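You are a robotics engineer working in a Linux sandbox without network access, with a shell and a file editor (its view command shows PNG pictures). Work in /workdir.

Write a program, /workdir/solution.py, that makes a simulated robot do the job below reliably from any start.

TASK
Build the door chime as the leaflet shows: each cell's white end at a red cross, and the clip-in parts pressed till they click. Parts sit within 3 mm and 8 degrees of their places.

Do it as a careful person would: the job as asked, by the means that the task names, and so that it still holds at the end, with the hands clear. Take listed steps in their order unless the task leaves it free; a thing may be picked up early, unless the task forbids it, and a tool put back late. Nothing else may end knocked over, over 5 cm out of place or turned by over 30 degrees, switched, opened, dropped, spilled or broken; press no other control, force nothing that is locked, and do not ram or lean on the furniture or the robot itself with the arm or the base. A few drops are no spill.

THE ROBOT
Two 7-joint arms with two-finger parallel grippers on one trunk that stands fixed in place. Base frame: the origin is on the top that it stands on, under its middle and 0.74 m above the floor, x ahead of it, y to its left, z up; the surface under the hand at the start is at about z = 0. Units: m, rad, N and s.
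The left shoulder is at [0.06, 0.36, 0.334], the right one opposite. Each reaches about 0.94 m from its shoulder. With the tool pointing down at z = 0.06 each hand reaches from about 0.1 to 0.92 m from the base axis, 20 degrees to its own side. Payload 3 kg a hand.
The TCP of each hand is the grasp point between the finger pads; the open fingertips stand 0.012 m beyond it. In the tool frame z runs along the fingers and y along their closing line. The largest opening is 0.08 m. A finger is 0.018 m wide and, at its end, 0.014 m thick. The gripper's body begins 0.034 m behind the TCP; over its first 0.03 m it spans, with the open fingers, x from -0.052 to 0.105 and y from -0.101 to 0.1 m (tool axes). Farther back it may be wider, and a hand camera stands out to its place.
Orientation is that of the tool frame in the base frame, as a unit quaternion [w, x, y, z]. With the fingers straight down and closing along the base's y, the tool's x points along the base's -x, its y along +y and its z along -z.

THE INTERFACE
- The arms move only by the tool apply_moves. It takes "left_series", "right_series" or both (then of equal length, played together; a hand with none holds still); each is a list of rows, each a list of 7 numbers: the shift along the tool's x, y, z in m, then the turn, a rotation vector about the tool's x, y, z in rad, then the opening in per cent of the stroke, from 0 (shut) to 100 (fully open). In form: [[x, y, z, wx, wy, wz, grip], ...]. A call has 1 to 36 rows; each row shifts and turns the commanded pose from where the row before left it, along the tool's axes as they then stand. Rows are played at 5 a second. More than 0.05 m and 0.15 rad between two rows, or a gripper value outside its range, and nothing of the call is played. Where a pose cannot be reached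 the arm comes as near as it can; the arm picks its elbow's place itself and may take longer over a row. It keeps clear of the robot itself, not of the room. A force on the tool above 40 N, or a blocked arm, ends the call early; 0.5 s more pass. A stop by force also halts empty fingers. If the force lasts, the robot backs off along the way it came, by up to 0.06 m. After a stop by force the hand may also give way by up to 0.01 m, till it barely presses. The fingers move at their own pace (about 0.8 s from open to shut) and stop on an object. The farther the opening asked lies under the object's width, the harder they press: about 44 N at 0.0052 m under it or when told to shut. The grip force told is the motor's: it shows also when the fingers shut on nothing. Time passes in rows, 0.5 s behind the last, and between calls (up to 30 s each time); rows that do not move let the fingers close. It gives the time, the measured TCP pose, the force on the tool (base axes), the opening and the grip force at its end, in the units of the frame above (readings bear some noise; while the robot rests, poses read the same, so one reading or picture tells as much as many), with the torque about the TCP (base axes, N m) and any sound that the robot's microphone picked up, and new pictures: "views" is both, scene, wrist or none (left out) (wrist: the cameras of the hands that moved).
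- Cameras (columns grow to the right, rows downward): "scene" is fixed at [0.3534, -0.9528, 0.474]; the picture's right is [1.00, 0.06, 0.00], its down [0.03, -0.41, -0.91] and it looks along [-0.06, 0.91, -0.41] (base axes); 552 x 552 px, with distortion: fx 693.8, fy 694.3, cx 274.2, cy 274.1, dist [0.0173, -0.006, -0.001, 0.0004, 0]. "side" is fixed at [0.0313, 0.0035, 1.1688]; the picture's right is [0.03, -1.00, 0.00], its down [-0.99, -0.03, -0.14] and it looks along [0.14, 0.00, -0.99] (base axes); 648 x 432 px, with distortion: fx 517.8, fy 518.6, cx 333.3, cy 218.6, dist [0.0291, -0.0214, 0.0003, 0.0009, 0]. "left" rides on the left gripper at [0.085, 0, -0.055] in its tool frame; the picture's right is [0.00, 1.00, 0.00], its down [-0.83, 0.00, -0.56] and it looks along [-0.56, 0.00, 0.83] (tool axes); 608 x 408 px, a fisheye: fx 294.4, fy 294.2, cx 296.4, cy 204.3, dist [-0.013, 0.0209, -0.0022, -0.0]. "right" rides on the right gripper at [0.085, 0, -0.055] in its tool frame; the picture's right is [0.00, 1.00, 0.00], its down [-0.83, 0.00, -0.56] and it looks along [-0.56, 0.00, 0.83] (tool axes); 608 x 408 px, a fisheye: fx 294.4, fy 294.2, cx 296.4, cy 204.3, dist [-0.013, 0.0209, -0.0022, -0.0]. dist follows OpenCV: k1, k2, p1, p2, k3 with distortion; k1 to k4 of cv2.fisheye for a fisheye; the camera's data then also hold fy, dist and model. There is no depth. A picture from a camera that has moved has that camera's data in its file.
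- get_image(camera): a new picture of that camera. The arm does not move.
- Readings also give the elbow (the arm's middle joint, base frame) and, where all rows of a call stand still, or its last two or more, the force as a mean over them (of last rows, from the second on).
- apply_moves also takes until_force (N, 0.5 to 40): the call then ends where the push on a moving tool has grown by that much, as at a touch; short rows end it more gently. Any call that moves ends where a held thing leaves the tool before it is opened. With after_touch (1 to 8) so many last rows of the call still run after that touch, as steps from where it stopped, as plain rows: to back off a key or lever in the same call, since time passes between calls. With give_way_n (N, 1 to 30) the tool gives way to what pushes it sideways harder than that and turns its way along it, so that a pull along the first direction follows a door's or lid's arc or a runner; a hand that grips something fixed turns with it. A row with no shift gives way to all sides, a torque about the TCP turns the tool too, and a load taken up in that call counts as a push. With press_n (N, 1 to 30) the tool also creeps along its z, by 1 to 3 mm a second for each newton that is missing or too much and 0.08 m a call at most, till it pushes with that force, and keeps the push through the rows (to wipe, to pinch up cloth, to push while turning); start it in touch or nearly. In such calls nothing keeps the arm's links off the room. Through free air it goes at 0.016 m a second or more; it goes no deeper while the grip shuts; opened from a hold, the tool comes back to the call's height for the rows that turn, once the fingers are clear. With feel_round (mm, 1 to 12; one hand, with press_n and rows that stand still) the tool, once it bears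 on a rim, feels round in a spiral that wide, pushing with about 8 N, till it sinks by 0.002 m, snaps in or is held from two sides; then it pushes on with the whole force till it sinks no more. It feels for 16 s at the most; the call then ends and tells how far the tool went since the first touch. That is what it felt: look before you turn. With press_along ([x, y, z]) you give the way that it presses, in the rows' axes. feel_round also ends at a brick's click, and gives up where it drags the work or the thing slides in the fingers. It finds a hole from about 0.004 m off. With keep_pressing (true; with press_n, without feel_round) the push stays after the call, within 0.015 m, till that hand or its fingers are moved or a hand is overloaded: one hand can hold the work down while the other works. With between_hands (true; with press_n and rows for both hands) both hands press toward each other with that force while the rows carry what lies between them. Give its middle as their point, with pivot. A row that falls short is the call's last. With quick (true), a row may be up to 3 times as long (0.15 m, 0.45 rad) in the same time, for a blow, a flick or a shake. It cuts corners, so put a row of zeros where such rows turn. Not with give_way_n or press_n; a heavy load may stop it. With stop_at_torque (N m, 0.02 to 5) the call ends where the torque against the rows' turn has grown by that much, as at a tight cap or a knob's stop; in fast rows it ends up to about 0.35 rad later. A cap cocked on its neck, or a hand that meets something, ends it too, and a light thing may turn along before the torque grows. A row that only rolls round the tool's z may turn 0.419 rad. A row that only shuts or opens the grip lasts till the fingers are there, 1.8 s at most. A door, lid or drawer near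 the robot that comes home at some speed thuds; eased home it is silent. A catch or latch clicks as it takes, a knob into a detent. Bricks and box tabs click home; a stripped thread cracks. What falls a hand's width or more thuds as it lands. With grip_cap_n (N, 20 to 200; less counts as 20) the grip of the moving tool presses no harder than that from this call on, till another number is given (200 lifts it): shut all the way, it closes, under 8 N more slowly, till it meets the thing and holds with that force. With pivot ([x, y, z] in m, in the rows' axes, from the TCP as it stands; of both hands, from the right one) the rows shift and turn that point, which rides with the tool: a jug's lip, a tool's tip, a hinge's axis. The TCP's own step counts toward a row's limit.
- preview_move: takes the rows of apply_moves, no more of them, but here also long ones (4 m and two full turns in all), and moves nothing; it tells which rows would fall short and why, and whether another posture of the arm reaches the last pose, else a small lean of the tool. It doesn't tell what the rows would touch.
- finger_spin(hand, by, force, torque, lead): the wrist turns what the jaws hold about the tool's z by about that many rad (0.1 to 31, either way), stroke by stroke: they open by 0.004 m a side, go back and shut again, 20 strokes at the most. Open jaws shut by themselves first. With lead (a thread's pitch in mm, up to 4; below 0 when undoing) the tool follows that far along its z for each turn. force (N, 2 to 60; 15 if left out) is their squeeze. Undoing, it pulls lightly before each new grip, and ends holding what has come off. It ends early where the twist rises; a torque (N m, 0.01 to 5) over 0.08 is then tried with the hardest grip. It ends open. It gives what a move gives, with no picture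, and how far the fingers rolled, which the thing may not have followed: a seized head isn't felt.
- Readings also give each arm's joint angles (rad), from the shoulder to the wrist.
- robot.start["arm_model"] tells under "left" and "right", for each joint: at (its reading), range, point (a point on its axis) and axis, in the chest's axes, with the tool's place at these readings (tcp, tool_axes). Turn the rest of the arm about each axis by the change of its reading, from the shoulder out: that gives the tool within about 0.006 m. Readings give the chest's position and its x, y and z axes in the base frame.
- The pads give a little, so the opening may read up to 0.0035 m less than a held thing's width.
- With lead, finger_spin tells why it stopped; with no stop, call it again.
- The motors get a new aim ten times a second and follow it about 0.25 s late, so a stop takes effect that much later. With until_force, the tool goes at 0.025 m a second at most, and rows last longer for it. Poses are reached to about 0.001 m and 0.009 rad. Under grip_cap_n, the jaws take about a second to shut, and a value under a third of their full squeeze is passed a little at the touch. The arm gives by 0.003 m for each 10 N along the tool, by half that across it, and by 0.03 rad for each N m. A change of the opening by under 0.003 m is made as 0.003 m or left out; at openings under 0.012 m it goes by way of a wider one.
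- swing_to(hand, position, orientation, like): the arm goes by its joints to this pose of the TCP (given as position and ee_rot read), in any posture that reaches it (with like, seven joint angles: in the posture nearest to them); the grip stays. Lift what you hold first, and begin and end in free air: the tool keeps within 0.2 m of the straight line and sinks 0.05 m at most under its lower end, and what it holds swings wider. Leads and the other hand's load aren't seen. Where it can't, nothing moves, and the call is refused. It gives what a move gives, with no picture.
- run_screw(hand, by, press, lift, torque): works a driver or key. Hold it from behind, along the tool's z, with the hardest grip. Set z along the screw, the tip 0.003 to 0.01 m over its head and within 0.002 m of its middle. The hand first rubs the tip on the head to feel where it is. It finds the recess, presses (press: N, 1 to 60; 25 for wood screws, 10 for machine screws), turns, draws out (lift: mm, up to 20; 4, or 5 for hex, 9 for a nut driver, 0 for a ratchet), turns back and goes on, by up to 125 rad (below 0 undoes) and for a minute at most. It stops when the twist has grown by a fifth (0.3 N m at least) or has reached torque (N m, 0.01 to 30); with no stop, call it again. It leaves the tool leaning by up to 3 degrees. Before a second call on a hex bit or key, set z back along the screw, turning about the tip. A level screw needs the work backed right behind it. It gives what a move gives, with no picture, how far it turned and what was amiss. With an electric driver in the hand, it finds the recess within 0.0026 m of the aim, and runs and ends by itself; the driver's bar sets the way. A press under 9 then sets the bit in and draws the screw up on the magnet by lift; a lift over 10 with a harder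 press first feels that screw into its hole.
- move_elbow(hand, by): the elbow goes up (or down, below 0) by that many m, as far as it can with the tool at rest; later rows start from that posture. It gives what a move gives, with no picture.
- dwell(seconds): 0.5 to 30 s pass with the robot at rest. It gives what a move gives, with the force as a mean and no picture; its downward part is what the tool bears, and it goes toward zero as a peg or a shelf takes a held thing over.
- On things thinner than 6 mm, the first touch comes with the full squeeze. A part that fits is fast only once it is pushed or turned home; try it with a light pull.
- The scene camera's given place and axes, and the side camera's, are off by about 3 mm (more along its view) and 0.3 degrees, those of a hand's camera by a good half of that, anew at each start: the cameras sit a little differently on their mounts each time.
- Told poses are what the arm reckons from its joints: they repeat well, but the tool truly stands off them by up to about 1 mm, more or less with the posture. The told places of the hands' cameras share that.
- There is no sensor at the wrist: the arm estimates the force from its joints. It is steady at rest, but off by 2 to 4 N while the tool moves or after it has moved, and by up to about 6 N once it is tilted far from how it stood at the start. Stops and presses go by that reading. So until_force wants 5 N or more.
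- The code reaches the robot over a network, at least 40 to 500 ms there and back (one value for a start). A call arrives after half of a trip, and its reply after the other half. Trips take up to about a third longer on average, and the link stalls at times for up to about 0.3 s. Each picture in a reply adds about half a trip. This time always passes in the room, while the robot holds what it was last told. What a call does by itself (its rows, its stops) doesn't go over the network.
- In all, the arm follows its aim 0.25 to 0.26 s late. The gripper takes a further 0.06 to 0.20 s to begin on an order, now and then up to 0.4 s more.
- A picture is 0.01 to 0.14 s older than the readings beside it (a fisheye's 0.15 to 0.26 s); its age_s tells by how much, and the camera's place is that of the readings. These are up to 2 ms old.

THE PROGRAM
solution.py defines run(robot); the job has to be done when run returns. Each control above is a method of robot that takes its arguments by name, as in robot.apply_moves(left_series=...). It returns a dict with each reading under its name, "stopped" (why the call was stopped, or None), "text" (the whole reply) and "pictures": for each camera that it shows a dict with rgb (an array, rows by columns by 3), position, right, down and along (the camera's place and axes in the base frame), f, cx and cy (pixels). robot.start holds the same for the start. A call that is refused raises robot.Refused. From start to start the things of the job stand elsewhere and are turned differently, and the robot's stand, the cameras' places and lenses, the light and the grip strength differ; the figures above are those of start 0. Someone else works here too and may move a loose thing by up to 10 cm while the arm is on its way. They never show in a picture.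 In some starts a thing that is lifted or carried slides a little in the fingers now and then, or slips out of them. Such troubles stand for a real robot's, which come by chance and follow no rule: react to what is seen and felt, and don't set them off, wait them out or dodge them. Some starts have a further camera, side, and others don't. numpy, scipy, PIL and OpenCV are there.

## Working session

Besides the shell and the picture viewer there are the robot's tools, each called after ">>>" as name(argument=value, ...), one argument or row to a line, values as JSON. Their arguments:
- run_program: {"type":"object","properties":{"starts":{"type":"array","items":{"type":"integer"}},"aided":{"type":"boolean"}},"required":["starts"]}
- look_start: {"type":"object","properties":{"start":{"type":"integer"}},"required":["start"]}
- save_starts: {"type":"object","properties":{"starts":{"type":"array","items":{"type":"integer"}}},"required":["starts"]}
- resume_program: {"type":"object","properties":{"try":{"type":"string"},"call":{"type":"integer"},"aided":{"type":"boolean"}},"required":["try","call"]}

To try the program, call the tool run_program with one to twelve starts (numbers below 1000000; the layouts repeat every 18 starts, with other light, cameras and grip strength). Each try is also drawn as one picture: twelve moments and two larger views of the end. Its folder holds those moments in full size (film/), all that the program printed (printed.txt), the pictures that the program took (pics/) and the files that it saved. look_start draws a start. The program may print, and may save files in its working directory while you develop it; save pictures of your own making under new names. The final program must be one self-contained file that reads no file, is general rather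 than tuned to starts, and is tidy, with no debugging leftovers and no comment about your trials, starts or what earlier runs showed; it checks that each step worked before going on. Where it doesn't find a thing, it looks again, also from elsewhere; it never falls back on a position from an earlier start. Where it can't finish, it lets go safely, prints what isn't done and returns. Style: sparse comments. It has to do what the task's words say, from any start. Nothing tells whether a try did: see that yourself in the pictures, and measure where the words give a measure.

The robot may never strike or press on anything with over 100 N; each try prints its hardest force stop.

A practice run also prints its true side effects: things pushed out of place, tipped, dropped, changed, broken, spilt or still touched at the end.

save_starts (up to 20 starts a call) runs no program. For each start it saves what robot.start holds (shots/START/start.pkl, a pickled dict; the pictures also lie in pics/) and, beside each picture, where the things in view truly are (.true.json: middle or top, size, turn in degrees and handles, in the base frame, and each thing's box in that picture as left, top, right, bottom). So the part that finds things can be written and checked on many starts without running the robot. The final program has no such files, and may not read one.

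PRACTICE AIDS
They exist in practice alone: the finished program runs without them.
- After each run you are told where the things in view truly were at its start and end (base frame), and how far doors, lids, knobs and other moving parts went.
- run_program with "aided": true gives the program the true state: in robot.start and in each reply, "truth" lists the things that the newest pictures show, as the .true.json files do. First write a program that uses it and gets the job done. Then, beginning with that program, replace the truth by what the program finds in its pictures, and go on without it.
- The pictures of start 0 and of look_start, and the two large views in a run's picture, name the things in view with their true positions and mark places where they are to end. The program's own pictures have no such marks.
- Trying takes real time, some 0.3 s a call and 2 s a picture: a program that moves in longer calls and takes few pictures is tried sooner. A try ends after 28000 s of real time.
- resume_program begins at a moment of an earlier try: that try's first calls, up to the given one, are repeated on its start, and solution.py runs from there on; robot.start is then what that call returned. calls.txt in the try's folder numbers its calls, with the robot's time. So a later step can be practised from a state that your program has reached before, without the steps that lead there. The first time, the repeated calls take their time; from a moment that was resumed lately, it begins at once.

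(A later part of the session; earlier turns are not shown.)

```bash
cd /workdir; cat src/d_arm.py src/e_room.py src/f_move.py
```

```text
# ---------------------------------------------------------------- the arms' kinematics

LINKS = [frame((length, -np.sin(twist) * offset, np.cos(twist) * offset), rot(twist * EX)) for length, offset, twist in zip(
    (0, 0, 0, 0.0825, -0.0825, 0, 0.088), (0.334, 0, 0.316, 0, 0.384, 0, 0), np.array([0, -1, 1, 1, -1, 1, 1]) * np.pi / 2)]
FLANGE = frame((0, 0, 0.207), rot(np.pi * EZ))
ZERO = np.array([0, 0, 0, 0, 0, np.pi, 0])
DOWN = np.diag([-1.0, 1.0, -1.0])


def spun(angles):
    """Turns about z, as poses."""
    poses = np.zeros(np.shape(angles) + (4, 4)) + np.eye(4)
    poses[..., 0, 0] = poses[..., 1, 1] = np.cos(angles)
    poses[..., 1, 0], poses[..., 0, 1] = np.sin(angles), -np.sin(angles)
    return poses


class Chain:
    """One arm's joints. Angles are those of the link table; readings() gives them as the robot counts them."""

    def __init__(self, side, model):
        mirror = 1 if side == "right" else -1
        self.base = frame((0.06, -0.36 * mirror, 0))
        self.signs = np.array([mirror, 1, mirror, -1, mirror, -1, mirror])
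        self.low, self.high = np.sort(self.angles(np.transpose(model["range"])), 0)

    def angles(self, readings):
        return ZERO + self.signs * np.asarray(readings)

    def readings(self, angles):
        return ((angles - ZERO) * self.signs).tolist()

    def links(self, angles):
        """The poses of the seven links and of the tool."""
        pose, poses, turns = self.base, [], spun(angles)
        for joint, link in enumerate(LINKS):
            pose = pose @ link @ turns[..., joint, :, :]
            poses.append(pose)
        return np.stack(poses + [pose @ FLANGE], -3)

    def slack(self, angles):
        return np.minimum(angles - self.low, self.high - angles).min(-1)

    def postures(self, tool, count=72):
        """All postures that reach a pose of the tool, sampled over the last joint."""
        q7 = np.tile(np.linspace(self.low[6], self.high[6], count), 2)
        wrist = inverse(self.base) @ tool @ inverse(FLANGE) @ spun(-q7) @ inverse(LINKS[6])
        back = np.einsum("nij,ni->nj", wrist[:, :3, :3], LINKS[0][:3, 3] - wrist[:, :3, 3])
        upper, fore = np.hypot(0.316, 0.0825), np.hypot(0.384, 0.0825)
        with np.errstate(invalid="ignore"):
            inner = np.arccos((upper ** 2 + fore ** 2 - np.sum(back ** 2, 1)) / (2 * upper * fore))
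            q4 = inner - np.pi - np.arctan2(0.0825, 0.316) - np.arctan2(0.0825, 0.384)
            forearm = LINKS[2] @ LINKS[3] @ spun(q4) @ LINKS[4]
            shoulder = -np.einsum("nij,ni->nj", forearm[:, :3, :3], forearm[:, :3, 3])
            q6 = np.arctan2(back[:, 0], back[:, 1]) + np.repeat([1, -1], count) * np.arccos(shoulder[:, 2] / np.hypot(*back.T[:2]))
        q6 = (q6 - self.low[5]) % (2 * np.pi) + self.low[5]
        seen = np.einsum("nij,nj->ni", (LINKS[5] @ spun(q6))[:, :3, :3], back) * shoulder[:, :1]
        q5 = -np.arctan2(seen[:, 1], seen[:, 0])
        rest = LINKS[3] @ spun(q4) @ LINKS[4] @ spun(q5) @ LINKS[5] @ spun(q6)
        axes = wrist[:, :3, :3] @ rest[:, :3, :3].transpose(0, 2, 1)
        angles = np.vstack([np.c_[np.arctan2(way * axes[:, 1, 2], way * axes[:, 0, 2]), way * np.arccos(np.clip(axes[:, 2, 2], -1, 1)),
                                  np.arctan2(way * axes[:, 2, 1], -way * axes[:, 2, 0]), q4, q5, q6, q7] for way in (1, -1)])
        return angles[self.slack(angles) > 0]

    def follow(self, angles, tool):
        """The nearest postures that reach a pose close by."""
        for _ in range(3):
            poses = self.links(angles)
            here, axes = poses[:, 7], poses[:, :7, :3, 2]
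            slopes = np.concatenate([np.cross(axes, here[:, None, :3, 3] - poses[:, :7, :3, 3]), axes], 2)
            miss = np.c_[tool[:3, 3] - here[:, :3, 3], 0.5 * np.cross(here[:, :3, :3], tool[None, :3, :3], axis=1).sum(2)]
            pull = np.linalg.solve(slopes.transpose(0, 2, 1) @ slopes + 1e-4 * np.eye(6), miss[..., None])
            angles = angles + (slopes @ pull)[..., 0]
        return angles


# ---------------------------------------------------------------- keeping clear of things

class Boxes:
    """Oriented boxes: their centres, their axes (as rows) and their half sizes."""

    def __init__(self, centres, axes, halves):
        self.centres, self.axes, self.halves = centres, axes, halves

    @staticmethod
    def around(bounds, pose=np.eye(4), margin=0.0):
        bounds = np.array(bounds, float).reshape(-1, 2, 3)
        return Boxes(apply(pose, bounds.mean(1)), np.tile(pose[:3, :3].T, (len(bounds), 1, 1)), np.ptp(bounds, axis=1) / 2 + margin)

    def __add__(self, other):
        return Boxes(np.r_[self.centres, other.centres], np.r_[self.axes, other.axes], np.r_[self.halves, other.halves])

    def __getitem__(self, which):
        return Boxes(self.centres[which], self.axes[which], self.halves[which])

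    def carried(self, poses):
        """The boxes at each of the poses, one set after the other."""
        turns = poses[:, :3, :3].transpose(0, 2, 1)
        return Boxes((self.centres @ turns + poses[:, None, :3, 3]).reshape(-1, 3),
                     (self.axes @ turns[:, None]).reshape(-1, 3, 3), np.tile(self.halves, (len(poses), 1)))

    def distances(self, points):
        local = points @ self.axes.reshape(-1, 3).T - np.einsum("mij,mj->mi", self.axes, self.centres).ravel()
        return np.linalg.norm(np.maximum(np.abs(local).reshape(len(points), -1, 3) - self.halves, 0), axis=-1)

    def lowest(self, up=EZ):
        return self.centres @ up - np.sum(np.abs(self.axes @ up) * self.halves, 1)

    def gaps(self, other):
        """For each box, a lower bound on its distance from the other boxes, up to 4 cm."""
        gaps = np.full(len(self.centres), 0.04)
        near = other.distances(self.centres) - np.linalg.norm(self.halves, axis=1)[:, None] < 0.04
        mine, theirs = np.nonzero(near)
        a, b = self[mine], other[theirs]
        axes = np.concatenate([a.axes, b.axes, unit(np.cross(a.axes[:, :, None], b.axes[:, None]) + 1e-6).reshape(-1, 9, 3)], 1)
        reach = sum(np.abs(axes @ boxes.axes.transpose(0, 2, 1)) @ boxes.halves[..., None] for boxes in (a, b))
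        np.minimum.at(gaps, mine, (np.abs(axes @ (b.centres - a.centres)[..., None]) - reach).max(1)[:, 0])
        return gaps


@functools.lru_cache(64)
def hand_boxes(opening):
    half = opening / 2 / MM
    bounds = [((-30, -104, -105), (30, 104, -34)), ((-52, -18, -82), (0, 18, -44)),
              ((0, -20, -88), (75, 20, -55)), ((70, -22, -85), (99, 22, -49))]
    for side in (1, -1):
        for width, inner, outer, back, tip in ((9, 0, 14.2, 4, 12.3), (9.5, 0, 17, -3, 4), (11, 0, 22, -13, -3), (12, 3, 29, -34, -13)):
            bounds.append(((-width, side * (half + inner), back), (width, side * (half + outer), tip)))
    return Boxes.around(np.array(bounds) * MM)


# The arm as spheres: link (from the shoulder out), place on that link, radius.
SPHERES = np.array([
    (0, 0, -80, 0, 62), (0, 0, -30, 0, 62), (0, 0, 0, -120, 62), (0, 0, 0, -170, 62),
    (1, 0, 0, 30, 62), (1, 0, 0, 80, 62), (1, 0, -120, 0, 62), (1, 0, -170, 0, 62),
    (2, 0, 0, -60, 55), (2, 0, 0, -100, 62), (2, 80, 60, 0, 57), (2, 80, 20, 0, 57),
    (3, 0, 0, 20, 57), (3, 0, 0, 60, 57), (3, -80, 95, 0, 62), (3, -80, 60, 0, 57),
    (4, 0, 0, -220, 62), (4, 0, 50, -180, 52), (4, 0, 80, -130, 38), (4, 0, 88, -70, 38), (4, 0, 35, 0, 58), (4, 0, 75, 0, 58),
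    (5, 0, 0, 0, 60), (5, 85, 30, 0, 52), (5, 85, -10, 0, 52), (6, 0, 0, 75, 48), (6, 42, 42, 80, 28), (6, 42, -42, 80, 28)])
SPHERE_LINKS, RADII = SPHERES[:, 0], SPHERES[:, 4] * MM


def column(place, radius, height):
    spoke = Boxes.around([((-radius, -0.414 * radius, 0), (radius, 0.414 * radius, height))])
    return spoke.carried(np.array([frame(place, yawed(yaw)) for yaw in np.radians([0, 45, 90, 135])]))


TRUNK = Boxes.around([((-0.15, -0.028, 0.084), (0.066, 0.028, 0.1)), ((-0.025, -0.025, 0), (0.025, 0.025, 1.2))]
                     + [((-0.1, y - 0.095, 0), (0.075, y + 0.095, 0.06)) for y in (0.36, -0.36)])
TRUNK = sum([column((0.06, y, 0), *size) for y in (0.36, -0.36) for size in ((0.078, 0.06), (0.066, 0.14))], TRUNK + column((0, 0, 0), 0.047, 0.07))


def spheres(links):
    links = links[:, SPHERE_LINKS]
    return np.einsum("nsij,sj->nsi", links[..., :3, :3], SPHERES[:, 1:4] * MM) + links[..., :3, 3]


class Room:
    """What one arm has to keep clear of: small things in detail and in bulk, large things, and the other arm."""

    def __init__(self, chain, detail, bulk, large, other_links):
        self.chain, self.other = chain, spheres(other_links[None])[0]
        large = large + TRUNK + hand_boxes(0.08)[:4].carried(other_links[None, 7])
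        large = Boxes(large.centres, large.axes, large.halves + 5 * MM)
        self.detail, self.bulk = detail + large, bulk + large

    def tool_gaps(self, tools, boxes):
        boxes = boxes.carried(tools)
        return np.minimum(boxes.gaps(self.detail), boxes.lowest()).reshape(len(tools), -1).min(1)

    def arm_gaps(self, angles, hand):
        """The room that the arm's links have, less a margin, for each posture."""
        links = self.chain.links(angles)
        centres, count = spheres(links), len(angles)
        outer, inner = SPHERE_LINKS >= 2, SPHERE_LINKS <= 1
        moving = centres[:, outer]
        things = np.minimum(self.bulk.distances(moving.reshape(-1, 3)).min(1).reshape(count, -1), moving[..., 2]) - RADII[outer]
        other = np.linalg.norm(centres[:, 4:, None] - self.other, axis=-1) - RADII[4:, None] - RADII - 0.02
        own = np.linalg.norm(centres[:, -10:, None] - centres[:, None, inner], axis=-1) - RADII[-10:, None] - RADII[inner]
        around = np.concatenate([centres[:, inner], np.broadcast_to(self.other, centres.shape)], 1)
        local = (around - links[:, None, 7, :3, 3]) @ links[:, 7, :3, :3]
        tool = hand.distances(local.reshape(-1, 3)).min(1).reshape(count, -1) - np.r_[RADII[inner], RADII + 0.02]
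        return np.min([gaps.reshape(count, -1).min(1) for gaps in (things, other, own, tool)], 0) - 0.008


# ---------------------------------------------------------------- moving an arm

SLACK = 0.07
HOME = np.array([0, -0.45, 0, -2.35, 0, 1.9, 0])


class Trouble(Exception):
    """A step did not go as planned."""


def line(start, end, step=0.015, turn=0.07, extra_roll=0.0, bulge=(0, 0, 0), ease=False):
    """Poses from start (left out) to end; the roll about the tool's z may go the long way round."""
    *_, z, w = Rotation.from_matrix(start[:3, :3].T @ end[:3, :3]).as_quat(canonical=True)
    roll = 2 * np.arctan2(z, w) + extra_roll
    lean = Rotation.from_matrix(start[:3, :3].T @ end[:3, :3] @ rot(-roll * EZ)).as_rotvec()
    shift = end[:3, 3] - start[:3, 3]
    length = max((np.linalg.norm(shift) + 4 * np.linalg.norm(bulge)) / step, np.hypot(np.linalg.norm(lean), roll) / turn)
    count = int(length * (1.6 if ease else 1)) + 1
    shares = np.arange(1, count + 1) / count
    if ease:
        shares = (1 - np.cos(np.pi * shares)) / 2
    poses = np.tile(np.eye(4), (count, 1, 1))
    poses[:, :3, :3] = start[:3, :3] @ rot(np.outer(shares, lean)) @ rot(np.outer(shares, roll * EZ))
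    poses[:, :3, 3] = start[:3, 3] + np.outer(shares, shift) + np.outer(4 * shares * (1 - shares), bulge)
    return poses


def trace(room, starts, poses, hand):
    """Follows the poses from each posture, as the robot's controller does; tells how many poses each one gets through."""
    chain, angles, path = room.chain, starts, []
    for pose in poses:
        angles = chain.follow(angles, pose)
        path.append(angles)
    path = np.stack(path, 1)
    fine = (chain.slack(path) > SLACK) & (np.abs(np.diff(path, axis=1, prepend=starts[:, None])).max(2) < 0.3) & (path[..., 3] < -0.7)
    fine = np.logical_and.accumulate(fine, 1)
    if fine.any():
        fine[fine] = room.arm_gaps(path[fine], hand) > 0
    return path, np.logical_and.accumulate(fine, 1).sum(1)


def entries(room, goal, rise, hand, near=HOME):
    """Postures above the goal, by at least the rise, from which the arm can go straight down to it."""
    chain = room.chain
    angles = chain.postures(goal)
    angles = angles[chain.slack(angles) > SLACK + 0.05]
    if len(angles):
        gaps = room.arm_gaps(angles, hand)
        costs = (np.abs(angles - near) + np.abs(angles - HOME) * [1, 0, 2, 0, 1, 0, 0.3]).sum(1)
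        costs -= 8 * np.minimum(chain.slack(angles), 0.3) + 80 * np.minimum(gaps, 0.04)
        angles = angles[gaps > 0.004][np.argsort(costs[gaps > 0.004])[:48:3]]
    if not len(angles):
        return []
    poses = line(goal, shifted(goal, (rise + 0.09) * EZ))
    poses = poses[:np.argmin(np.r_[room.tool_gaps(poses, hand) > 0, False])]
    needed = max(np.sum(poses[:, 2, 3] < goal[2, 3] + rise), 1)
    if len(poses) < max(needed, 1):
        return []
    path, counts = trace(room, angles, poses, hand)
    return [postures[count - 1] for postures, count in zip(path, counts) if count >= needed]


def joint_route(room, start, goals, hand, load):
    """Postures to swing through, found by growing trees from both ends."""
    chain, random = room.chain, np.random.default_rng(0)
    margin = min(0.03, 0.8 * room.tool_gaps(chain.links(np.array([start, goals[0]]))[:, 7], load).min())
    least = min(0, room.arm_gaps(start[None], hand)[0] - 0.002)

    def free(first, second):
        path = np.linspace(first, second, int(np.abs(second - first).max() / 0.05) + 2)
        return room.arm_gaps(path, hand).min() > least and room.tool_gaps(chain.links(path)[:, 7], load).min() > margin

    for goal in goals[:4]:
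        if free(start, goal):
            return [goal]
    trees = [[[start]], [[goal] for goal in goals[:4]]]
    for attempt in range(600):
        side = attempt % 2
        branch = trees[side][int(random.random() ** 2 * len(trees[side]))]
        aim = np.where(random.random(7) < 0.5, HOME, trees[1 - side][0][0]) + random.normal(0, 0.4, 7)
        via = np.clip(branch[-1] + random.uniform(0, 0.7, 7) * (aim - branch[-1]), chain.low + 0.2, chain.high - 0.2)
        if not free(branch[-1], via):
            continue
        trees[side].append(branch + [via])
        for other in sorted(trees[1 - side], key=lambda other: np.abs(other[-1] - via).max())[:2]:
            if free(via, other[-1]):
                route = branch + [via] + other[::-1]
                return (route[::-1] if side else route)[1:]
    return None


class Arm:
    """One arm: its readings, its camera, and moves that keep clear of a room."""

    def __init__(self, robot, side):
        self.robot, self.side = robot, side
        self.chain = Chain(side, robot.start["arm_model"][side])
        self.mount = CAMERA
        self.parking = np.array([0.9 if side == "left" else -0.9, -0.45, 0, -2.2, 0, 1.75, 0])
        self.grip, self.held = 100.0, None
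        self.take(robot.start)

    def take(self, reply):
        def reading(name):
            return np.array(reply[f"{self.side}_{name}"], float)
        self.pose = frame(reading("position"), Rotation.from_quat(np.roll(reading("ee_rot"), -1)).as_matrix())
        self.angles, self.width, self.force = self.chain.angles(reading("joint angles")), float(reading("width")), reading("ft_force")
        return reply

    def parked(self):
        return gap(self.pose, self.chain.links(self.parking)[7])[0] < 0.03

    def strain(self, places):
        return np.abs(np.linalg.norm(places[..., :2] - self.chain.base[:2, 3], axis=-1) - 0.43)

    def boxes(self):
        """The hand, and the hand with what it holds."""
        hand = hand_boxes(self.width if self.held else max(self.width, self.grip / 100 * 0.08))
        return hand, hand + Boxes.around(self.held.kind.shape.bounds, self.held.in_hand) if self.held else hand

    def set_opening(self, width):
        self.grip = float(np.clip(width / 0.08 * 100, 0, 100))

    def play(self, poses, look=False, **options):
        """Takes the tool through the poses, and stops where the robot stops it; look: with a picture at the end."""
        rows, last = [], self.pose
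        for pose in list(poses) + look * [poses[-1]]:
            rows.append([*step_between(np.eye(4), inverse(last) @ pose).round(6).tolist(), self.grip])
            last = pose
        for first in range(0, len(rows), 36):
            views = "wrist" if look and first + 36 >= len(rows) else "none"
            reply = self.take(self.robot.apply_moves(**{f"{self.side}_series": rows[first:first + 36]}, views=views, **options))
            if reply["stopped"]:
                break
        return reply

    def glide(self, poses, look=False, **options):
        reply = self.play(poses, look, **options)
        if reply["stopped"]:
            raise Trouble(f"the {self.side} arm stopped: {reply['stopped']}")
        return self.view(reply) if look else None

    def view(self, reply):
        return View(reply["pictures"][self.side], self.width, self.mount)

    def rise(self, height, opening=None):
        """Goes straight up, after the fingers have gone to that opening."""
        poses = list(line(self.pose, shifted(self.pose, height * EZ), 0.03, ease=True))
        if opening is not None:
            self.set_opening(opening)
        self.glide((opening is not None) * [self.pose] + poses)

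    def swing(self, angles):
        for posture in np.linspace(self.angles, angles, int(np.abs(angles - self.angles).max() / 0.9) + 2)[1:]:
            tool = self.chain.links(posture)[7]
            try:
                reply = self.take(self.robot.swing_to(
                    hand=self.side, position=tool[:3, 3].tolist(), like=self.chain.readings(posture),
                    orientation=np.roll(Rotation.from_matrix(tool[:3, :3]).as_quat(), 1).tolist()))
            except self.robot.Refused as refusal:
                raise Trouble(f"the {self.side} arm cannot swing there: {refusal}") from None
            if reply["stopped"]:
                raise Trouble(f"the {self.side} arm stopped: {reply['stopped']}")

    def straight_way(self, room, hover, goal):
        """Poses that lead to the hover without a change of posture, and leave the way down to the goal open."""
        hand, load = self.boxes()
        margin = min(0.015, 0.8 * room.tool_gaps(np.array([self.pose, hover]), load).min())
        outward = unit(((self.pose[:3, 3] + hover[:3, 3]) / 2 - self.chain.base[:3, 3]) * [1, 1, 0])
        for bulge in (0 * EZ, 0.04 * EZ, 0.1 * EZ + 0.04 * outward, 0.05 * EZ + 0.12 * outward):
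            for extra_roll in (0, 2 * np.pi, -2 * np.pi):
                poses = line(self.pose, hover, 0.045, 0.14, extra_roll, bulge, ease=True)
                if len(poses) > 68 or room.tool_gaps(poses, load).min() <= margin:
                    continue
                whole = np.concatenate([poses, line(hover, goal)])
                if trace(room, self.angles[None], whole, hand)[1][0] == len(whole):
                    return poses
        return None

    def swing_clear(self, room, goals):
        """Lifts the tool and swings to one of the postures."""
        hand, load = self.boxes()
        upward = line(self.pose, shifted(self.pose, np.clip(0.19 - self.pose[2, 3], 0, 0.12) * EZ))
        count = min(trace(room, self.angles[None], upward, hand)[1][0], np.argmin(np.r_[room.tool_gaps(upward, load) > 0, False]))
        if count > 1:
            self.rise(upward[count - 1, 2, 3] - self.pose[2, 3])
        route = joint_route(room, self.angles, goals, hand, load) if goals else None
        if route is None:
            raise Trouble(f"no way for the {self.side} arm")
        for posture in route:
            self.swing(posture)

    def travel(self, room, goal, rise=0.0):
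        """Goes to a pose the rise above the goal, in a posture from which the goal can be reached; gives the view there."""
        for _ in range(4):
            way = self.straight_way(room, shifted(goal, rise * EZ), goal)
            if way is not None:
                return self.glide(way[::-2][::-1], look=True, quick=True)
            self.swing_clear(room, entries(room, goal, rise, self.boxes()[0], self.angles))
        raise Trouble(f"no way for the {self.side} arm")

    def feel(self, goal, force=7.0, step=0.005):
        """Goes straight to the goal, unless it meets something first; tells how far short it ends."""
        self.play(line(self.pose, goal, step), until_force=force)
        return gap(self.pose, goal)[0]
```

```bash
cd /workdir; cat src/g_grips.py src/h_bench.py src/i_plan.py src/j_work.py
```

```text
# ---------------------------------------------------------------- ways to hold a part

AXES = [sign * axis for axis in np.eye(3) for sign in (1, -1)]
PAD = np.stack(np.meshgrid(np.linspace(-8, 8, 7), 0, np.linspace(-4, 11.5, 11)), -1).reshape(-1, 3) * MM
SKEWS = sorted(itertools.product((0, 20, -20, 35, -35, 52, -52), (0, 15, -15, 30, -30), (0, 9, -9, 18, -18)),
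               key=lambda skew: np.abs(skew) @ (0.3, 1, 2.5))


class Grip:
    """A pose of the tool in a part's frame, the part's width there, and how far to open for it."""

    def __init__(self, pose, width, opening, square=True):
        self.pose, self.width, self.opening, self.square = pose, width, min(opening, 0.08), square


def up_axis(pose):
    return max(AXES, key=lambda axis: pose[2, :3] @ axis)


def tool_axes(closing, back):
    return np.c_[np.cross(back, closing), closing, -back]


def best_hold(kind, across, axes, ups, play):
    """The grip with these tool axes that has the most pad on the part and keeps the hand off the table under each up axis."""
    half, slant = kind.body @ np.abs(across), across @ axes[:, 1]
    width = 2 * half / slant + 0.018 * abs(across @ axes[:, 0]) + 0.008 * abs(across @ axes[:, 2])
    steps = np.stack(np.meshgrid(np.arange(-14, 15, 1.5), 0, np.arange(-30, 5)), -1).reshape(-1, 3) * MM @ axes.T
    steps -= np.outer((steps + 0.008 * axes[:, 2]) @ across / slant, axes[:, 1])
    hand = hand_boxes(min(width + play, 0.08))
    for up in ups:
        steps = steps[(kind.centre + steps) @ up + hand.lowest(axes.T @ up).min() > (kind.shape.corners @ up).min() + 1.8 * MM]
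    pads = steps[:, None] + PAD @ axes.T
    faces = np.array([pads + ((side * half - pads @ across) / slant)[..., None] * axes[:, 1] for side in (1, -1)])
    overlap = np.all(np.abs(faces) <= kind.body + 1e-6, (0, 3)).mean(1)
    own = Boxes.around(kind.shape.bounds)
    for index in np.argsort(4 * np.linalg.norm(steps, axis=1) - overlap):
        if overlap[index] < 0.2 or width > 0.074:
            break
        pose = frame(kind.centre + steps[index], axes)
        if hand_boxes(width + 6 * MM).carried(pose[None]).gaps(own).min() > 1.4 * MM:
            return Grip(pose, 2 * half, width + play, slant > 0.999)
    return None


@functools.cache
def turning_grips(kind, up, new_up):
    """Grips that pick a part up with one axis up and put it down with another; the tool leans between the two."""
    up, new_up = np.array(up), np.array(new_up)
    grips = [best_hold(kind, across, tool_axes(across, np.cos(lean) * up + np.sin(lean) * new_up), (up, new_up), 0.012)
             for lean in np.radians([35, 55, 45]) for across in AXES if abs(up @ new_up) + abs(across @ up) + abs(across @ new_up) < 0.5]
    return [grip for grip in grips if grip]


@functools.cache
def shifting_grips(kind, up, skew):
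    """Grips that only move a part; skew: the tool's lean, and how far it is turned and tipped against the part's sides."""
    up, (lean, turn, tip) = np.array(up), np.radians(skew)
    grips = [best_hold(kind, across, rot(turn * up) @ rot(tip * np.cross(across, up)) @ rot(lean * across) @ tool_axes(across, up), (up,), 0.009)
             for across in AXES if abs(across @ up) < 0.5]
    return [grip for grip in grips if grip]


def table_grips(kind, up, new_up):
    if up @ new_up < 0.5:
        return turning_grips(kind, tuple(up), tuple(new_up))
    return (grip for skew in SKEWS for grip in shifting_grips(kind, tuple(up), skew))


@functools.cache
def turns_needed(kind, up, limit=2):
    """How many quarter turns stand a part up; 9 if there is no way."""
    if up[2] > 0.5:
        return 0
    if limit == 0 or kind.body @ np.abs(up) > 0.05:
        return 9
    return min([1 + turns_needed(kind, tuple(axis), limit - 1) for axis in AXES if turning_grips(kind, up, tuple(axis))] + [9])


@functools.cache
def seat_grips(kind):
    """Grips from straight above for putting a part in, the most central first."""
    across, width = np.eye(3)[kind.seat_axis], 2 * kind.body[kind.seat_axis]
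    asides = (0, 3, -3) if kind is MOUNT else (0,)
    return [Grip(frame(kind.seat_height * EZ + aside * MM * np.cross(across, EZ), tool_axes(sign * across, EZ)), width, width + 0.012)
            for aside in asides for sign in (1, -1)]


# ---------------------------------------------------------------- what is where

class Part:
    """A loose part. doubt: how far off its pose may be; in_hand: its pose in the frame of the tool that holds it."""

    def __init__(self, kind, pose, doubt):
        self.kind, self.pose, self.doubt, self.in_hand = kind, pose, doubt, None

    @property
    def centre(self):
        return apply(self.pose, self.kind.centre)


def bulk_box(shape, pose, margin=0.0):
    return Boxes.around([(shape.corners.min(0), shape.corners.max(0))], pose, margin)


def leaflet_boxes(pose):
    """The leaflet's sloping front, its back, and the wall behind the table."""
    slope = pose @ frame(axes=rot(np.arctan2(265, 145) * EX))
    return (Boxes.around([((-0.21, 0, -0.05), (0.21, 0.302, 0))], slope)
            + Boxes.around([((-0.21, 0.1, 0), (0.21, 0.195, 0.17))], pose)
            + Boxes.around([((0.11, -2, 0), (0.5, 2, 2))], frame(apply(pose, (0, 0.0965, 0)))))


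class Bench:
    """All that is known about the things on the table."""

    def __init__(self, robot):
        self.arms = [Arm(robot, side) for side in ("left", "right")]
        self.plate = self.leaflet = None
        self.loose, self.seated, self.holders, self.clutter = [], [], [], []

    def built(self):
        return [] if self.plate is None else [(PLATE, self.plate)] + [(kind.shape, self.plate @ seat) for kind, seat in self.seated]

    def scene(self, without=None):
        """The (shape, pose) of each known thing."""
        things = self.built() + [(part.kind.shape, part.pose) for part in self.loose if part is not without]
        things += [(arm.held.kind.shape, arm.pose @ arm.held.in_hand) for arm in self.arms if arm.held and arm.held is not without]
        return things + ([] if self.leaflet is None else [(LEAFLET, self.leaflet)])

    def room(self, arm, without=None, parked=False):
        large = Boxes.around([((0.42, -2, 0), (1.5, 2, 0.27))]) if self.leaflet is None else leaflet_boxes(self.leaflet)
        detail = bulk = sum(self.holders + self.clutter, Boxes.around([]))
        things = [(shape, pose, 0.0) for shape, pose in self.built()]
        for shape, pose, margin in things + [(part.kind.shape, part.pose, part.doubt) for part in self.loose if part is not without]:
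            detail, bulk = detail + Boxes.around(shape.bounds, pose, margin), bulk + bulk_box(shape, pose, margin)
        other = self.other(arm)
        return Room(arm.chain, detail, bulk, large, other.chain.links(other.parking if parked else other.angles))

    def other(self, arm):
        return self.arms[1 - self.arms.index(arm)]

    def arms_for(self, place):
        """The arms, the one that works more easily at that place first."""
        return sorted(self.arms, key=lambda arm: arm.strain(place) + 0.08 * arm.parked())

    def spots(self, room, near):
        """Free places on the table at which to put a part down, the handiest first."""
        places = CHART[::10, ::10][self.free[::10, ::10]]
        clearance = room.bulk.distances(np.c_[places, np.full(len(places), 0.02)]).min(1)
        strain = np.min([arm.strain(places) for arm in self.arms], 0)
        costs = 0.4 * np.linalg.norm(places - near[:2], axis=1) + strain - 3 * np.minimum(clearance, 0.13)
        spots = []
        for index in np.argsort(costs):
            if clearance[index] > 0.06 and len(spots) < 6 and all(np.linalg.norm(places[index] - spot) > 0.12 for spot in spots):
                spots.append(places[index])
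        return spots

    def missing(self):
        """The kinds of which fewer parts are known than the chime has."""
        known = [part.kind for part in self.loose + [arm.held for arm in self.arms if arm.held]] + [kind for kind, _ in self.seated]
        return [kind for kind, count in KIT.items() if known.count(kind) < count]

    def gone(self, view, part, paints):
        points = apply(part.pose, part.kind.centre + part.kind.body * (np.indices((5, 5, 5)).reshape(3, -1).T - 2) / 3)
        sights, pixels = points - view.pose[:3, 3], view.project(points)
        depth, behind, _ = view.render(unit(sights), self.scene(part))
        seen = view.covers(pixels) & (behind != UNKNOWN) & (depth > np.linalg.norm(sights, axis=1))
        columns, rows = np.round(pixels[seen]).astype(int).T
        return seen.mean() > 0.7 and np.linalg.norm(sights[0]) < 0.45 and np.mean(paints[rows, columns] == behind[seen]) > 0.85

    def recognise(self, views, paint, place, without=None):
        """The part of that paint which explains the views best, or None."""
        options = [(identify(views, kind, place, self.scene(without), floor), kind) for kind in KIT if kind.paint == paint
                   for floor in ((TRAY_FLOOR, 0.0) if kind is CELL else (0.0,))]
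        options = [option for option in options if option[0] and option[0].good()]
        return max(options, key=lambda option: option[0].worth, default=(None, None))

    def notice(self, view, kinds=None):
        """Forgets the parts that a view shows to be gone, and adds those that it shows anew."""
        paints, expected = paint_map(view, self.scene())
        self.loose = [part for part in self.loose if part.kind in BARS or not self.gone(view, part, paints)]
        for kind in kinds or self.missing():
            for place in [] if kind in BARS else blobs(view, kind, paints, expected):
                if all(np.linalg.norm((part.centre - place)[:2]) > part.kind.shape.radius for part in self.loose):
                    sighting, found = self.recognise([view], kind.paint, place)
                    if sighting:
                        self.loose.append(Part(found, sighting.pose, 6 * MM))


# ---------------------------------------------------------------- planning a part's way to its place

RISE = 0.05


class Move:
    """One pick and one put: the arm, its grip, and the part's pose afterwards (seat: that pose on the plate)."""

    def __init__(self, arm, grip, pose, seat=None):
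        self.arm, self.grip, self.pose, self.seat = arm, grip, pose, seat


class Planner:
    """Finds the first of the fewest moves that stand a part up and bring it to its seat."""

    def __init__(self, bench, part, seat, shunned=()):
        self.bench, self.part, self.kind, self.seat, self.shunned = bench, part, part.kind, seat, shunned
        self.rooms = {arm: bench.room(arm, part, parked=True) for arm in bench.arms}
        self.reached, self.planned = {}, {}
        self.spots = bench.spots(self.rooms[bench.arms[0]], part.centre)
        self.last_moves = self.seatings()

    def reaches(self, arm, tool, opening, margin=1.5 * MM):
        room, hand = self.rooms[arm], hand_boxes(opening)
        key = (arm.side, tool.round(4).tobytes(), opening)
        if hand.carried(tool[None]).gaps(room.detail).min() < margin:
            return False
        if len(self.reached) > 1500:
            raise Trouble(f"no way found for the {self.kind.name}")
        if key not in self.reached:
            self.reached[key] = len(entries(room, tool, RISE, hand)) > 0
        return self.reached[key]

    def seatings(self):
        """The ways to hold the part in its seat; where the hand has no room for that, it goes in a little tipped."""
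        plate = self.bench.plate
        for tips in ((0,), (6, -6, 9, -9)):
            moves = [Move(arm, grip, plate @ seat, seat) for tip in tips for grip in seat_grips(self.kind)
                     for arm in self.bench.arms_for(plate[:3, 3])
                     for seat in [self.seat @ twin @ frame(axes=rot(tip * DEG * EX)) for twin in self.kind.twins]
                     if self.reaches(arm, shifted(plate @ seat @ grip.pose, self.kind.let_go * EZ), grip.width + 4 * MM, 0.5 * MM)]
            if moves:
                return moves
        raise Trouble(f"no hand gets to the place of the {self.kind.name}")

    def first_move(self, pose, spare):
        """spare: how many moves may come before the seating."""
        key = (pose.round(4).tobytes(), spare)
        if key not in self.planned:
            last = (move for move in self.last_moves if pose[2, 2] > 0.9 and self.reaches(move.arm, pose @ move.grip.pose, move.grip.opening))
            self.planned[key] = next(itertools.chain(last, self.stagings(pose, spare)), None)
        return self.planned[key]

    def stagings(self, pose, spare):
        """Moves to a free spot on the table from which the rest can be done."""
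        up = up_axis(pose)
        for new_up in sorted(AXES, key=lambda axis: turns_needed(self.kind, tuple(axis))):
            if turns_needed(self.kind, tuple(new_up)) >= spare:
                continue
            picks = ((arm, grip) for grip in table_grips(self.kind, up, new_up) for arm in self.bench.arms_for(pose[:3, 3])
                     if self.reaches(arm, pose @ grip.pose, grip.opening))
            for arm, grip in itertools.islice(picks, 3):
                tool = pose @ grip.pose
                for spot in self.spots:
                    poses = [self.kind.resting(new_up, yaw, spot) for yaw in np.arange(0, 360, 30) * DEG]
                    for target in sorted(poses, key=lambda target: gap(tool, target @ grip.pose)[1]):
                        if self.reaches(arm, target @ grip.pose, grip.opening, 8 * MM) and self.first_move(target, spare - 1):
                            yield Move(arm, grip, target)

    def move(self):
        least = turns_needed(self.kind, tuple(up_axis(self.part.pose)))
        for spare in range(least, min(least + 3, 5)):
            move = self.first_move(self.part.pose, spare)
            if move:
                return move
        raise Trouble(f"no way to take the {self.kind.name} where it lies")


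# ---------------------------------------------------------------- the work

IN_FINGERS = (3 * MM, 0.5 * MM, 3 * MM, 0.004, 0.1, 0.004)
NEARLY_STILL = (3 * MM, 3 * MM, 1.5 * MM, 0.003, 0.003, 0.02)


def aimed(point, distance, lean, yaw):
    """The tool's pose at which its camera looks at a point from that distance."""
    axes = yawed(yaw, rot(lean * DEG * EY) @ DOWN)
    return frame(point - axes @ (CAMERA[:3, 3] + distance * CAMERA[:3, 2]), axes)


def heading(tool):
    return np.arctan2(-tool[0, 1], tool[1, 1])


class Builder(Bench):
    """Looks, picks, puts and presses."""

    def park(self, arm):
        if not arm.parked():
            arm.swing_clear(self.room(arm), [arm.parking])

    def go(self, arm, goal, rise=0.0):
        self.park(self.other(arm))
        return arm.travel(self.room(arm), goal, rise)

    def look(self, point, stances=((0.16, 0), (0.2, 25), (0.2, -20), (0.28, 0), (0.3, 30)), unlike=(), arms=None):
        """A view of a point from one of the stances (distance, lean), from another side than the given views."""
        for (distance, lean), arm in itertools.product(stances, arms or self.arms_for(point)):
            room, away = self.room(arm, parked=True), point - arm.chain.base[:3, 3]
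            handy = np.arctan2(away[1], away[0]) if arm.parked() else heading(arm.pose)
            for turn in np.radians([0, 30, -30, 60, -60, 90, -90, 135, -135, 180]):
                tool, hand = aimed(point, distance, lean, handy + turn), hand_boxes(0.08)
                if (all(gap(tool, view.tool)[1] > 1.0 for view in unlike) and room.tool_gaps(tool[None], hand)[0] > 0.02
                        and entries(room, tool, 0.0, hand)):
                    arm.set_opening(0.08)
                    view = self.go(arm, tool)
                    self.notice(view)
                    return view
        raise Trouble("no camera can be brought there")

    def tune(self, arm):
        """Finds how the camera really sits on this hand."""
        views = []
        for _ in range(3):
            views.append(self.look(self.plate[:3, 3], ((0.2, 0), (0.24, 15), (0.28, 0)), views, [arm]))
        arm.mount, self.plate = calibrate(views, self.plate, self.scene()[1:])

    def inspect(self, part):
        """Makes sure how a part lies."""
        views = []
        for _ in range(3):
            views.append(self.look(part.centre, unlike=views))
            if part not in self.loose:
                break
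            sighting, kind = self.recognise(views, part.kind.paint, part.centre, part)
            if sighting:
                part.kind, part.pose, part.doubt = kind, sighting.pose, 1 * MM
                if sighting.lead > 0.04 or len(views) == 3:
                    return
        raise Trouble(f"the {part.kind.name} is not where it was")

    def pick(self, arm, part, grip):
        arm.open_to(grip.opening)
        self.go(arm, part.pose @ grip.pose, RISE)
        pose, quality = fit([arm.snap()], part.kind.shape, part.pose, self.scene(part), ON_TABLE)
        if quality < 0.5:
            raise Trouble(f"the {part.kind.name} is not where it was")
        part.pose = levelled(part.kind, pose, part.pose)
        goal = part.pose @ grip.pose
        arm.glide(line(arm.pose, shifted(goal, RISE * EZ)))
        if arm.feel(goal) > 2 * MM:
            raise Trouble(f"the fingers met something on their way to the {part.kind.name}")
        arm.open_to(0)
        if abs(arm.width - grip.width + 1.5 * MM) > 3 * MM:
            raise Trouble(f"the fingers did not get the {part.kind.name}")
        self.loose.remove(part)
        arm.held, part.in_hand = part, inverse(grip.pose)
        arm.shift(RISE * EZ)

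    def check_hold(self, arm, view):
        part = arm.held
        pose, quality = fit([view], part.kind.shape, view.tool @ part.in_hand, self.scene(part), IN_FINGERS, axes=view.tool[:3, :3])
        print('   hold', (step_between(part.in_hand, inverse(view.tool) @ pose) * [1e3, 1e3, 1e3, 57, 57, 57]).round(2), round(quality, 2))
        part.in_hand = inverse(view.tool) @ pose

    def let_go(self, arm, opening):
        arm.open_to(opening)
        part, arm.held = arm.held, None
        part.pose = arm.pose @ part.in_hand
        return part

    def put(self, arm, move):
        self.go(arm, move.pose @ move.grip.pose, RISE)
        self.check_hold(arm, arm.snap())
        arm.feel(move.pose @ inverse(arm.held.in_hand))
        part = self.let_go(arm, move.grip.opening)
        self.loose.append(part)
        arm.shift(RISE * EZ)


def levelled(kind, pose, like):
    """The pose, lying as flat and as high as the other one."""
    up = up_axis(like)
    axes = Rotation.align_vectors([like[:3, :3] @ up], [pose[:3, :3] @ up])[0].as_matrix() @ pose[:3, :3]
    return frame(np.r_[apply(pose, kind.centre)[:2], apply(like, kind.centre)[2]] - axes @ kind.centre, axes)
```

```bash
cd /workdir; cat dev.py plan_test.py fake0.py truth.py mktruth.py; ls exp runs; cat exp/common.py exp/e2.py exp/e4.py
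```

```text
import glob,os,pickle,sys
_g={}
def load_src(parts='abcdefghijkl'):
    code=''.join(open(f).read() for f in sorted(glob.glob('/workdir/src/*.py')) if os.path.basename(f)[0] in parts)
    open('/tmp/S.py','w').write(code)
    sys.path.insert(0,'/tmp'); sys.dont_write_bytecode=True
    import S; return S
S=load_src()
globals().update({k:v for k,v in vars(S).items() if not k.startswith('__')})
def pic(f):
    d=pickle.load(open(f,'rb')); return list(d['pictures'].values())[0]
def save(f,im): cv2.imwrite(f,np.ascontiguousarray(np.clip(im,0,255).astype(np.uint8)[...,::-1]))
def draw(view,items,k=3,centre=None,size=(200,150),gamma=0.8,raw=False):
    """items: (outline,pose)"""
    if centre is None: x0,y0,size=0,0,view.image.shape[1::-1]
    else: x0,y0=int(centre[0]-size[0]/2),int(centre[1]-size[1]/2)
    M=np.array([[k,0,-x0*k+(k-1)/2],[0,k,-y0*k+(k-1)/2]],float)
    im=cv2.warpAffine(view.image,M,(int(size[0]*k),int(size[1]*k)),flags=cv2.INTER_CUBIC)
    im=(255*(np.clip(im,0,255)/255)**gamma).astype(np.uint8)
    for o,pose in items:
        p=view.project(apply(pose,o.points))@M[:,:2].T+M[:,2]
        ok=np.ones(len(p),bool) if raw else (np.abs(o.misfit(pose))<1)&(o.strength>0.2)
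        for q,g in zip(p,ok): cv2.circle(im,(int(q[0]*16),int(q[1]*16)),14,(0,255,255) if g else (255,0,255),-1,cv2.LINE_AA,4)
    return im
def grid(ims,n):
    ims=list(ims)
    while len(ims)%n: ims.append(ims[0]*0)
    return np.vstack([np.hstack(ims[i:i+n]) for i in range(0,len(ims),n)])
np.set_printoptions(precision=2,suppress=True,linewidth=160)
def loadv(f):
    d=pickle.load(open(f,'rb')); v=View.__new__(View); v.image=d['image'].astype(np.float32)
    for k in ('focal','centre','dist','tool','mount'): setattr(v,k,d[k])
    v.hand=hand_shape(d['width']); v.paints=None; v.d=d; return v
from dev import *
import pickle,time,sys
from truth import things
src=open('exp/common.py').read(); exec(src[src.index('KN ='):src.index('_count =')]); exec(src[src.index('def from_truth'):])
OFF={MOUNT:180,COIL:0,TERMINAL:0,SHORT_RESONATOR:270,LONG_RESONATOR:270}
def make(s):
    class R: start=pickle.load(open(f'shots/{s}/start.pkl','rb'))
    T=things(s)
    if not any('back plate' in t['name'] for t in T):
        bar=[t for t in T if t['name']=='long tone bar'][0]['centre']; T.append(dict(name='chime back plate',centre=[bar[0]-.105,bar[1]-.285,0],yaw=-90))
    b=Builder(R); from_truth(b,T)
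    for p,t in zip(b.loose,[t for t in T if t['name'] in KN]):
        p.doubt=.003
        if p.kind in OFF:
            q=p.kind.resting(p.kind.rests[0],0,t['centre']); y=np.arctan2(q[1,2],q[0,2])
            p.pose=p.kind.resting(p.kind.rests[0],(t['yaw']+OFF[p.kind])*DEG-y,t['centre'])
    return b
if __name__=='__main__':
  for s in map(int,sys.argv[1:]):
    b=make(s); out=[]; t=time.time()
    for kind,place in STEPS:
        ps=[p for p in b.loose if p.kind is kind]
        if not ps: out.append('?'); continue
        part=ps[0]; o=''
        while True:
            try: m=Planner(b,part,place).move()
            except Trouble: o+='X(%s %s)'%(kind.name,part.centre); b.loose.remove(part); break
            o+=m.arm.side[0]; part.pose=m.pose
            if m.seat is not None: b.loose.remove(part); b.seated.append((kind,m.seat)); break
        out.append(o)
    print(s,' '.join(out),round(time.time()-t))
import pickle,numpy as np
from scipy.spatial.transform import Rotation
def make(S,s):
    class R:
        class Refused(Exception): pass
        def __init__(r):
            r.start=pickle.load(open(f'/workdir/shots/{s}/start.pkl','rb')); r.st=dict(r.start); r.c={k:S.Chain(k,r.start['arm_model'][k]) for k in ('left','right')}
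            r.q={k:r.c[k].angles(r.start[k+'_joint angles']) for k in r.c}
        def rep(r,k):
            T=r.c[k].links(r.q[k])[7]; r.st[k+'_position']=T[:3,3]; r.st[k+'_ee_rot']=np.roll(Rotation.from_matrix(T[:3,:3]).as_quat(),1); r.st[k+'_joint angles']=r.c[k].readings(r.q[k]); return r.st
        def apply_moves(r,**kw):
            k='left' if 'left_series' in kw else 'right'; T=r.c[k].links(r.q[k])[7]
            for row in kw[k+'_series']:
                T=T@S.frame(row[:3],S.rot(row[3:6])); r.q[k]=r.c[k].follow(r.q[k][None],T)[0]
            r.st['clock']+=.8+.2*len(kw[k+'_series']); print('   rows',k,len(kw[k+'_series'])); return r.rep(k)
        def swing_to(r,hand,like,**kw):
            q=r.c[hand].angles(like); r.st['clock']+=1.2+1.35*np.abs(q-r.q[hand]).max(); r.q[hand]=q; print('   swing',hand); return r.rep(hand)
    return R()
if __name__=='__main__':
    import os,sys,solution as S
    os.chdir('/tmp'); S.run(make(S,int(sys.argv[1])))
import json,glob
def things(s):
    out={}
    for f in glob.glob(f'shots/{s}/pics/*.true.json'):
        for t in json.load(open(f))['things']:
            out[(t['name'],tuple(t['centre']))]=t
    return sorted(out.values(),key=lambda t:t['name'])
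if __name__=='__main__':
    from collections import defaultdict
    D=defaultdict(list)
    for s in range(18):
        for t in things(s): D[t['name']].append((s,t))
    for n,l in D.items():
        print(n,set(tuple(t['size']) for s,t in l),set((t['tilt'],tuple(t['foot_top_z'])) for s,t in l), len(l))
        print('   ',' '.join(f"{s}:({t['centre'][0]:.2f},{t['centre'][1]:.2f},{t['yaw']:.0f})" for s,t in l))
import sys
from truth import things
T=things(int(sys.argv[1]))
print('\n\nTRUTH =',[{k:t[k] for k in ('name','centre','yaw')} for t in T])
exp:
common.py
e1.py
e2.py
e3.py
e4.py
t3.py

runs:
002_start10
003_start3
005_start3
006_start3
007_start3
008_start3
009_start3
010_start3
011_start0
011_start1
011_start10
011_start13
011_start15
011_start16
011_start2
011_start4
011_start5
011_start6
011_start7
011_start9


import pickle, time
np.set_printoptions(precision=2, suppress=True, linewidth=170)
KN = {'bar mount': MOUNT, 'striker coil': COIL, 'terminal block': TERMINAL, 'chime cell': CELL, 'cell strap': STRAP, 'short resonator': SHORT_RESONATOR, 'long resonator': LONG_RESONATOR, 'long tone bar': LONG_BAR, 'short tone bar': SHORT_BAR}
_count = [0]; _t0 = time.time()
_snap = Arm.view
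def snap(self, reply):
    view = _snap(self, reply)
    with open('v%03d.pkl' % _count[0], 'wb') as f:
        pickle.dump(dict(image=view.image.clip(0, 255).astype(np.uint8), focal=view.focal, centre=view.centre, dist=view.dist, tool=view.tool, mount=view.mount, width=self.width, side=self.side,
                         held=self.held and (self.held.kind.name, self.held.in_hand), plate=B[0].plate, loose=[(p.kind.name, p.pose) for p in B[0].loose], seated=[(k.name, s) for k, s in B[0].seated], leaflet=B[0].leaflet), f)
    print('   [v%03d] clock %.1f real %.0f' % (_count[0], reply['clock'], time.time() - _t0)); _count[0] += 1
    return view
Arm.view = snap
B = [None]
_take = Arm.take
def take(self, reply):
    self.last = reply
    return _take(self, reply)
Arm.take = take
def say(arm, what=''):
    r = arm.last
    extra = {k: v for k, v in r.items() if not k.startswith(('left', 'right', 'chest', 'text', 'pictures', 'arm_model', 'truth'))}
    print('  ', what, 'p', arm.pose[:3, 3] * 1e3, 'F', arm.force, 'w %.1f' % (arm.width * 1e3), extra)

def from_truth(bench, T):
    for t in T:
        c = np.array(t['centre'])
        if 'leaflet' in t['name']:
            R = yawed(t['yaw'] * DEG); bench.leaflet = frame(np.r_[c[:2], 0] - R @ [0, .0965, 0], R)
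        elif 'back plate' in t['name']:
            bench.plate = frame(np.r_[c[:2], PLATE_TOP], yawed(t['yaw'] * DEG))
        elif t['name'] in KN:
            k = KN[t['name']]
            floor = TRAY_FLOOR if k is CELL else RACK_FLOOR if 'bar' in k.name.split()[-1] else 0
            yaw = t['yaw'] + (90 if k is CELL else 0)
            p = Part(k, k.resting(k.rests[0], yaw * DEG, c, floor), 0.001 if floor else 0.012)
            bench.loose.append(p)
            if floor:
                bounds = [((-.045, -.02, 0), (.045, .02, .01))] if k is CELL else [((x - .009, -.027, 0), (x + .009, .027, .013)) for x in (.05, -.05)]
                bench.holders.append(Boxes.around(bounds, frame(np.r_[c[:2], 0], yawed(yaw * DEG))))
    bench.free = (np.abs(CHART[..., 1] - bench.plate[1, 3]) < 0.6) & (CHART[..., 0] > 0.1) & (CHART[..., 0] < bench.plate[0, 3] + 0.3)


def seat(b, arm, move):
    part = arm.held
    b.go(arm, move.pose @ move.grip.pose, RISE)
    over = 0.026 if part.kind is CELL else 0.016
    arm.feel(shifted(b.plate @ move.seat @ inverse(part.in_hand), over * EZ))
    for _ in range(1):
        view = arm.snap()
        plate, q = fit([view], PLATE, b.plate, b.scene()[1:], NEARLY_STILL, (4, 2))
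        print('   plate', step_between(b.plate, plate) * [1e3, 1e3, 1e3, 57, 57, 57], round(q, 2))
        b.plate = plate
        b.check_hold(arm, view)
        goal = b.plate @ move.seat @ inverse(part.in_hand)
        arm.glide(line(arm.pose, shifted(goal, over * EZ)))
    def tell(w):
        print('   ', w, 'd', (arm.pose[:3, 3] - goal[:3, 3]) * 1e3, 'F', arm.force, 'w %.1f' % (arm.width * 1e3), arm.last.get('heard'), (arm.last['stopped'] or '')[:60])
    tell('hover')
    arm.feel(shifted(goal, -0.004 * EZ), 6, 0.002)
    tell('touch')
    for force in (10, 16, 24):
        if arm.last.get('heard'): break
        arm.feel(shifted(arm.pose, -0.014 * EZ), force, 0.001)
        tell('press %d' % force)
    heard = arm.last.get('heard')
    b.let_go(arm, move.grip.width + 0.004)
    tell('open')
    b.seated.append((part.kind, move.seat))
    arm.shift(0.06 * EZ)
    if not heard:
        top = apply(b.plate @ move.seat, part.kind.shape.corners[:, 2].max() * EZ) + 0.0123 * EZ
        goal = frame(top, arm.pose[:3, :3])
        arm.open_to(0)
        arm.feel(shifted(goal, -0.003 * EZ), 6, 0.003)
        tell('top touch')
        for force in (10, 18, 26, 34):
            if arm.last.get('heard'): break
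            arm.feel(shifted(arm.pose, -0.015 * EZ), force, 0.001)
            tell('top press %d' % force)
        arm.shift(0.06 * EZ)
        arm.open_to(0.08)
    view = arm.snap()
    plate, q = fit([view], PLATE, b.plate, b.scene()[1:], NEARLY_STILL, (4, 2)); b.plate = plate
    pose, q = fit([view], part.kind.shape, plate @ move.seat, [t for t in b.scene() if not np.allclose(t[1], plate @ move.seat)], ASKEW)
    print('   seated', step_between(plate @ move.seat, pose) * [1e3, 1e3, 1e3, 57, 57, 57], round(q, 2))


def run(robot):
    b = B[0] = Builder(robot)
    from_truth(b, TRUTH)
    for arm in b.arms:
        b.tune(arm)
        print('mount', step_between(CAMERA, arm.mount) * [1e3, 1e3, 1e3, 57, 57, 57], 'plate', b.plate[:3, 3] * 1e3)
    for kind, place in STEPS[:12]:
        t0 = time.process_time()
        for _ in range(7):
            part = [p for p in b.loose if p.kind is kind][-1]
            print(kind.name, part.centre)
            try:
                b.inspect(part)
                move = Planner(b, part, place).move()
                print(' up', up_axis(part.pose), 'move', move.arm.side, move.pose[:3, 3], up_axis(move.pose), move.seat is not None, 'cpu', round(time.process_time() - t0), 'clock', move.arm.last['clock'])
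                b.pick(move.arm, part, move.grip)
                if move.seat is None:
                    b.put(move.arm, move)
                else:
                    seat(b, move.arm, move)
                    break
            except Trouble as e:
                print('TROUBLE', e)
                for arm in b.arms:
                    if arm.held: return
                    if not arm.parked():
                        arm.open_to(min(arm.width + 0.01, 0.08)); arm.shift(0.06 * EZ)
                b.look(part.centre, ((0.3, 20),))


def run(robot):
    b = B[0] = Builder(robot)
    for arm in b.arms:
        arm.view(robot.start)
    for arm, sign in zip(b.arms, (1, -1)):
        for x, y in ((0.5, 0.47), (0.28, 0.47), (0.28, 0.15), (0.5, 0.15))[::sign]:
            try:
                tool = aimed(np.array([x, sign * y, 0]), 0.41, 34, 0)
                b.go(arm, tool)
                print(x, sign * y, step_between(tool, arm.pose) * [1e3, 1e3, 1e3, 57, 57, 57], arm.angles)
            except Trouble as e:
                print('TROUBLE', e)
```

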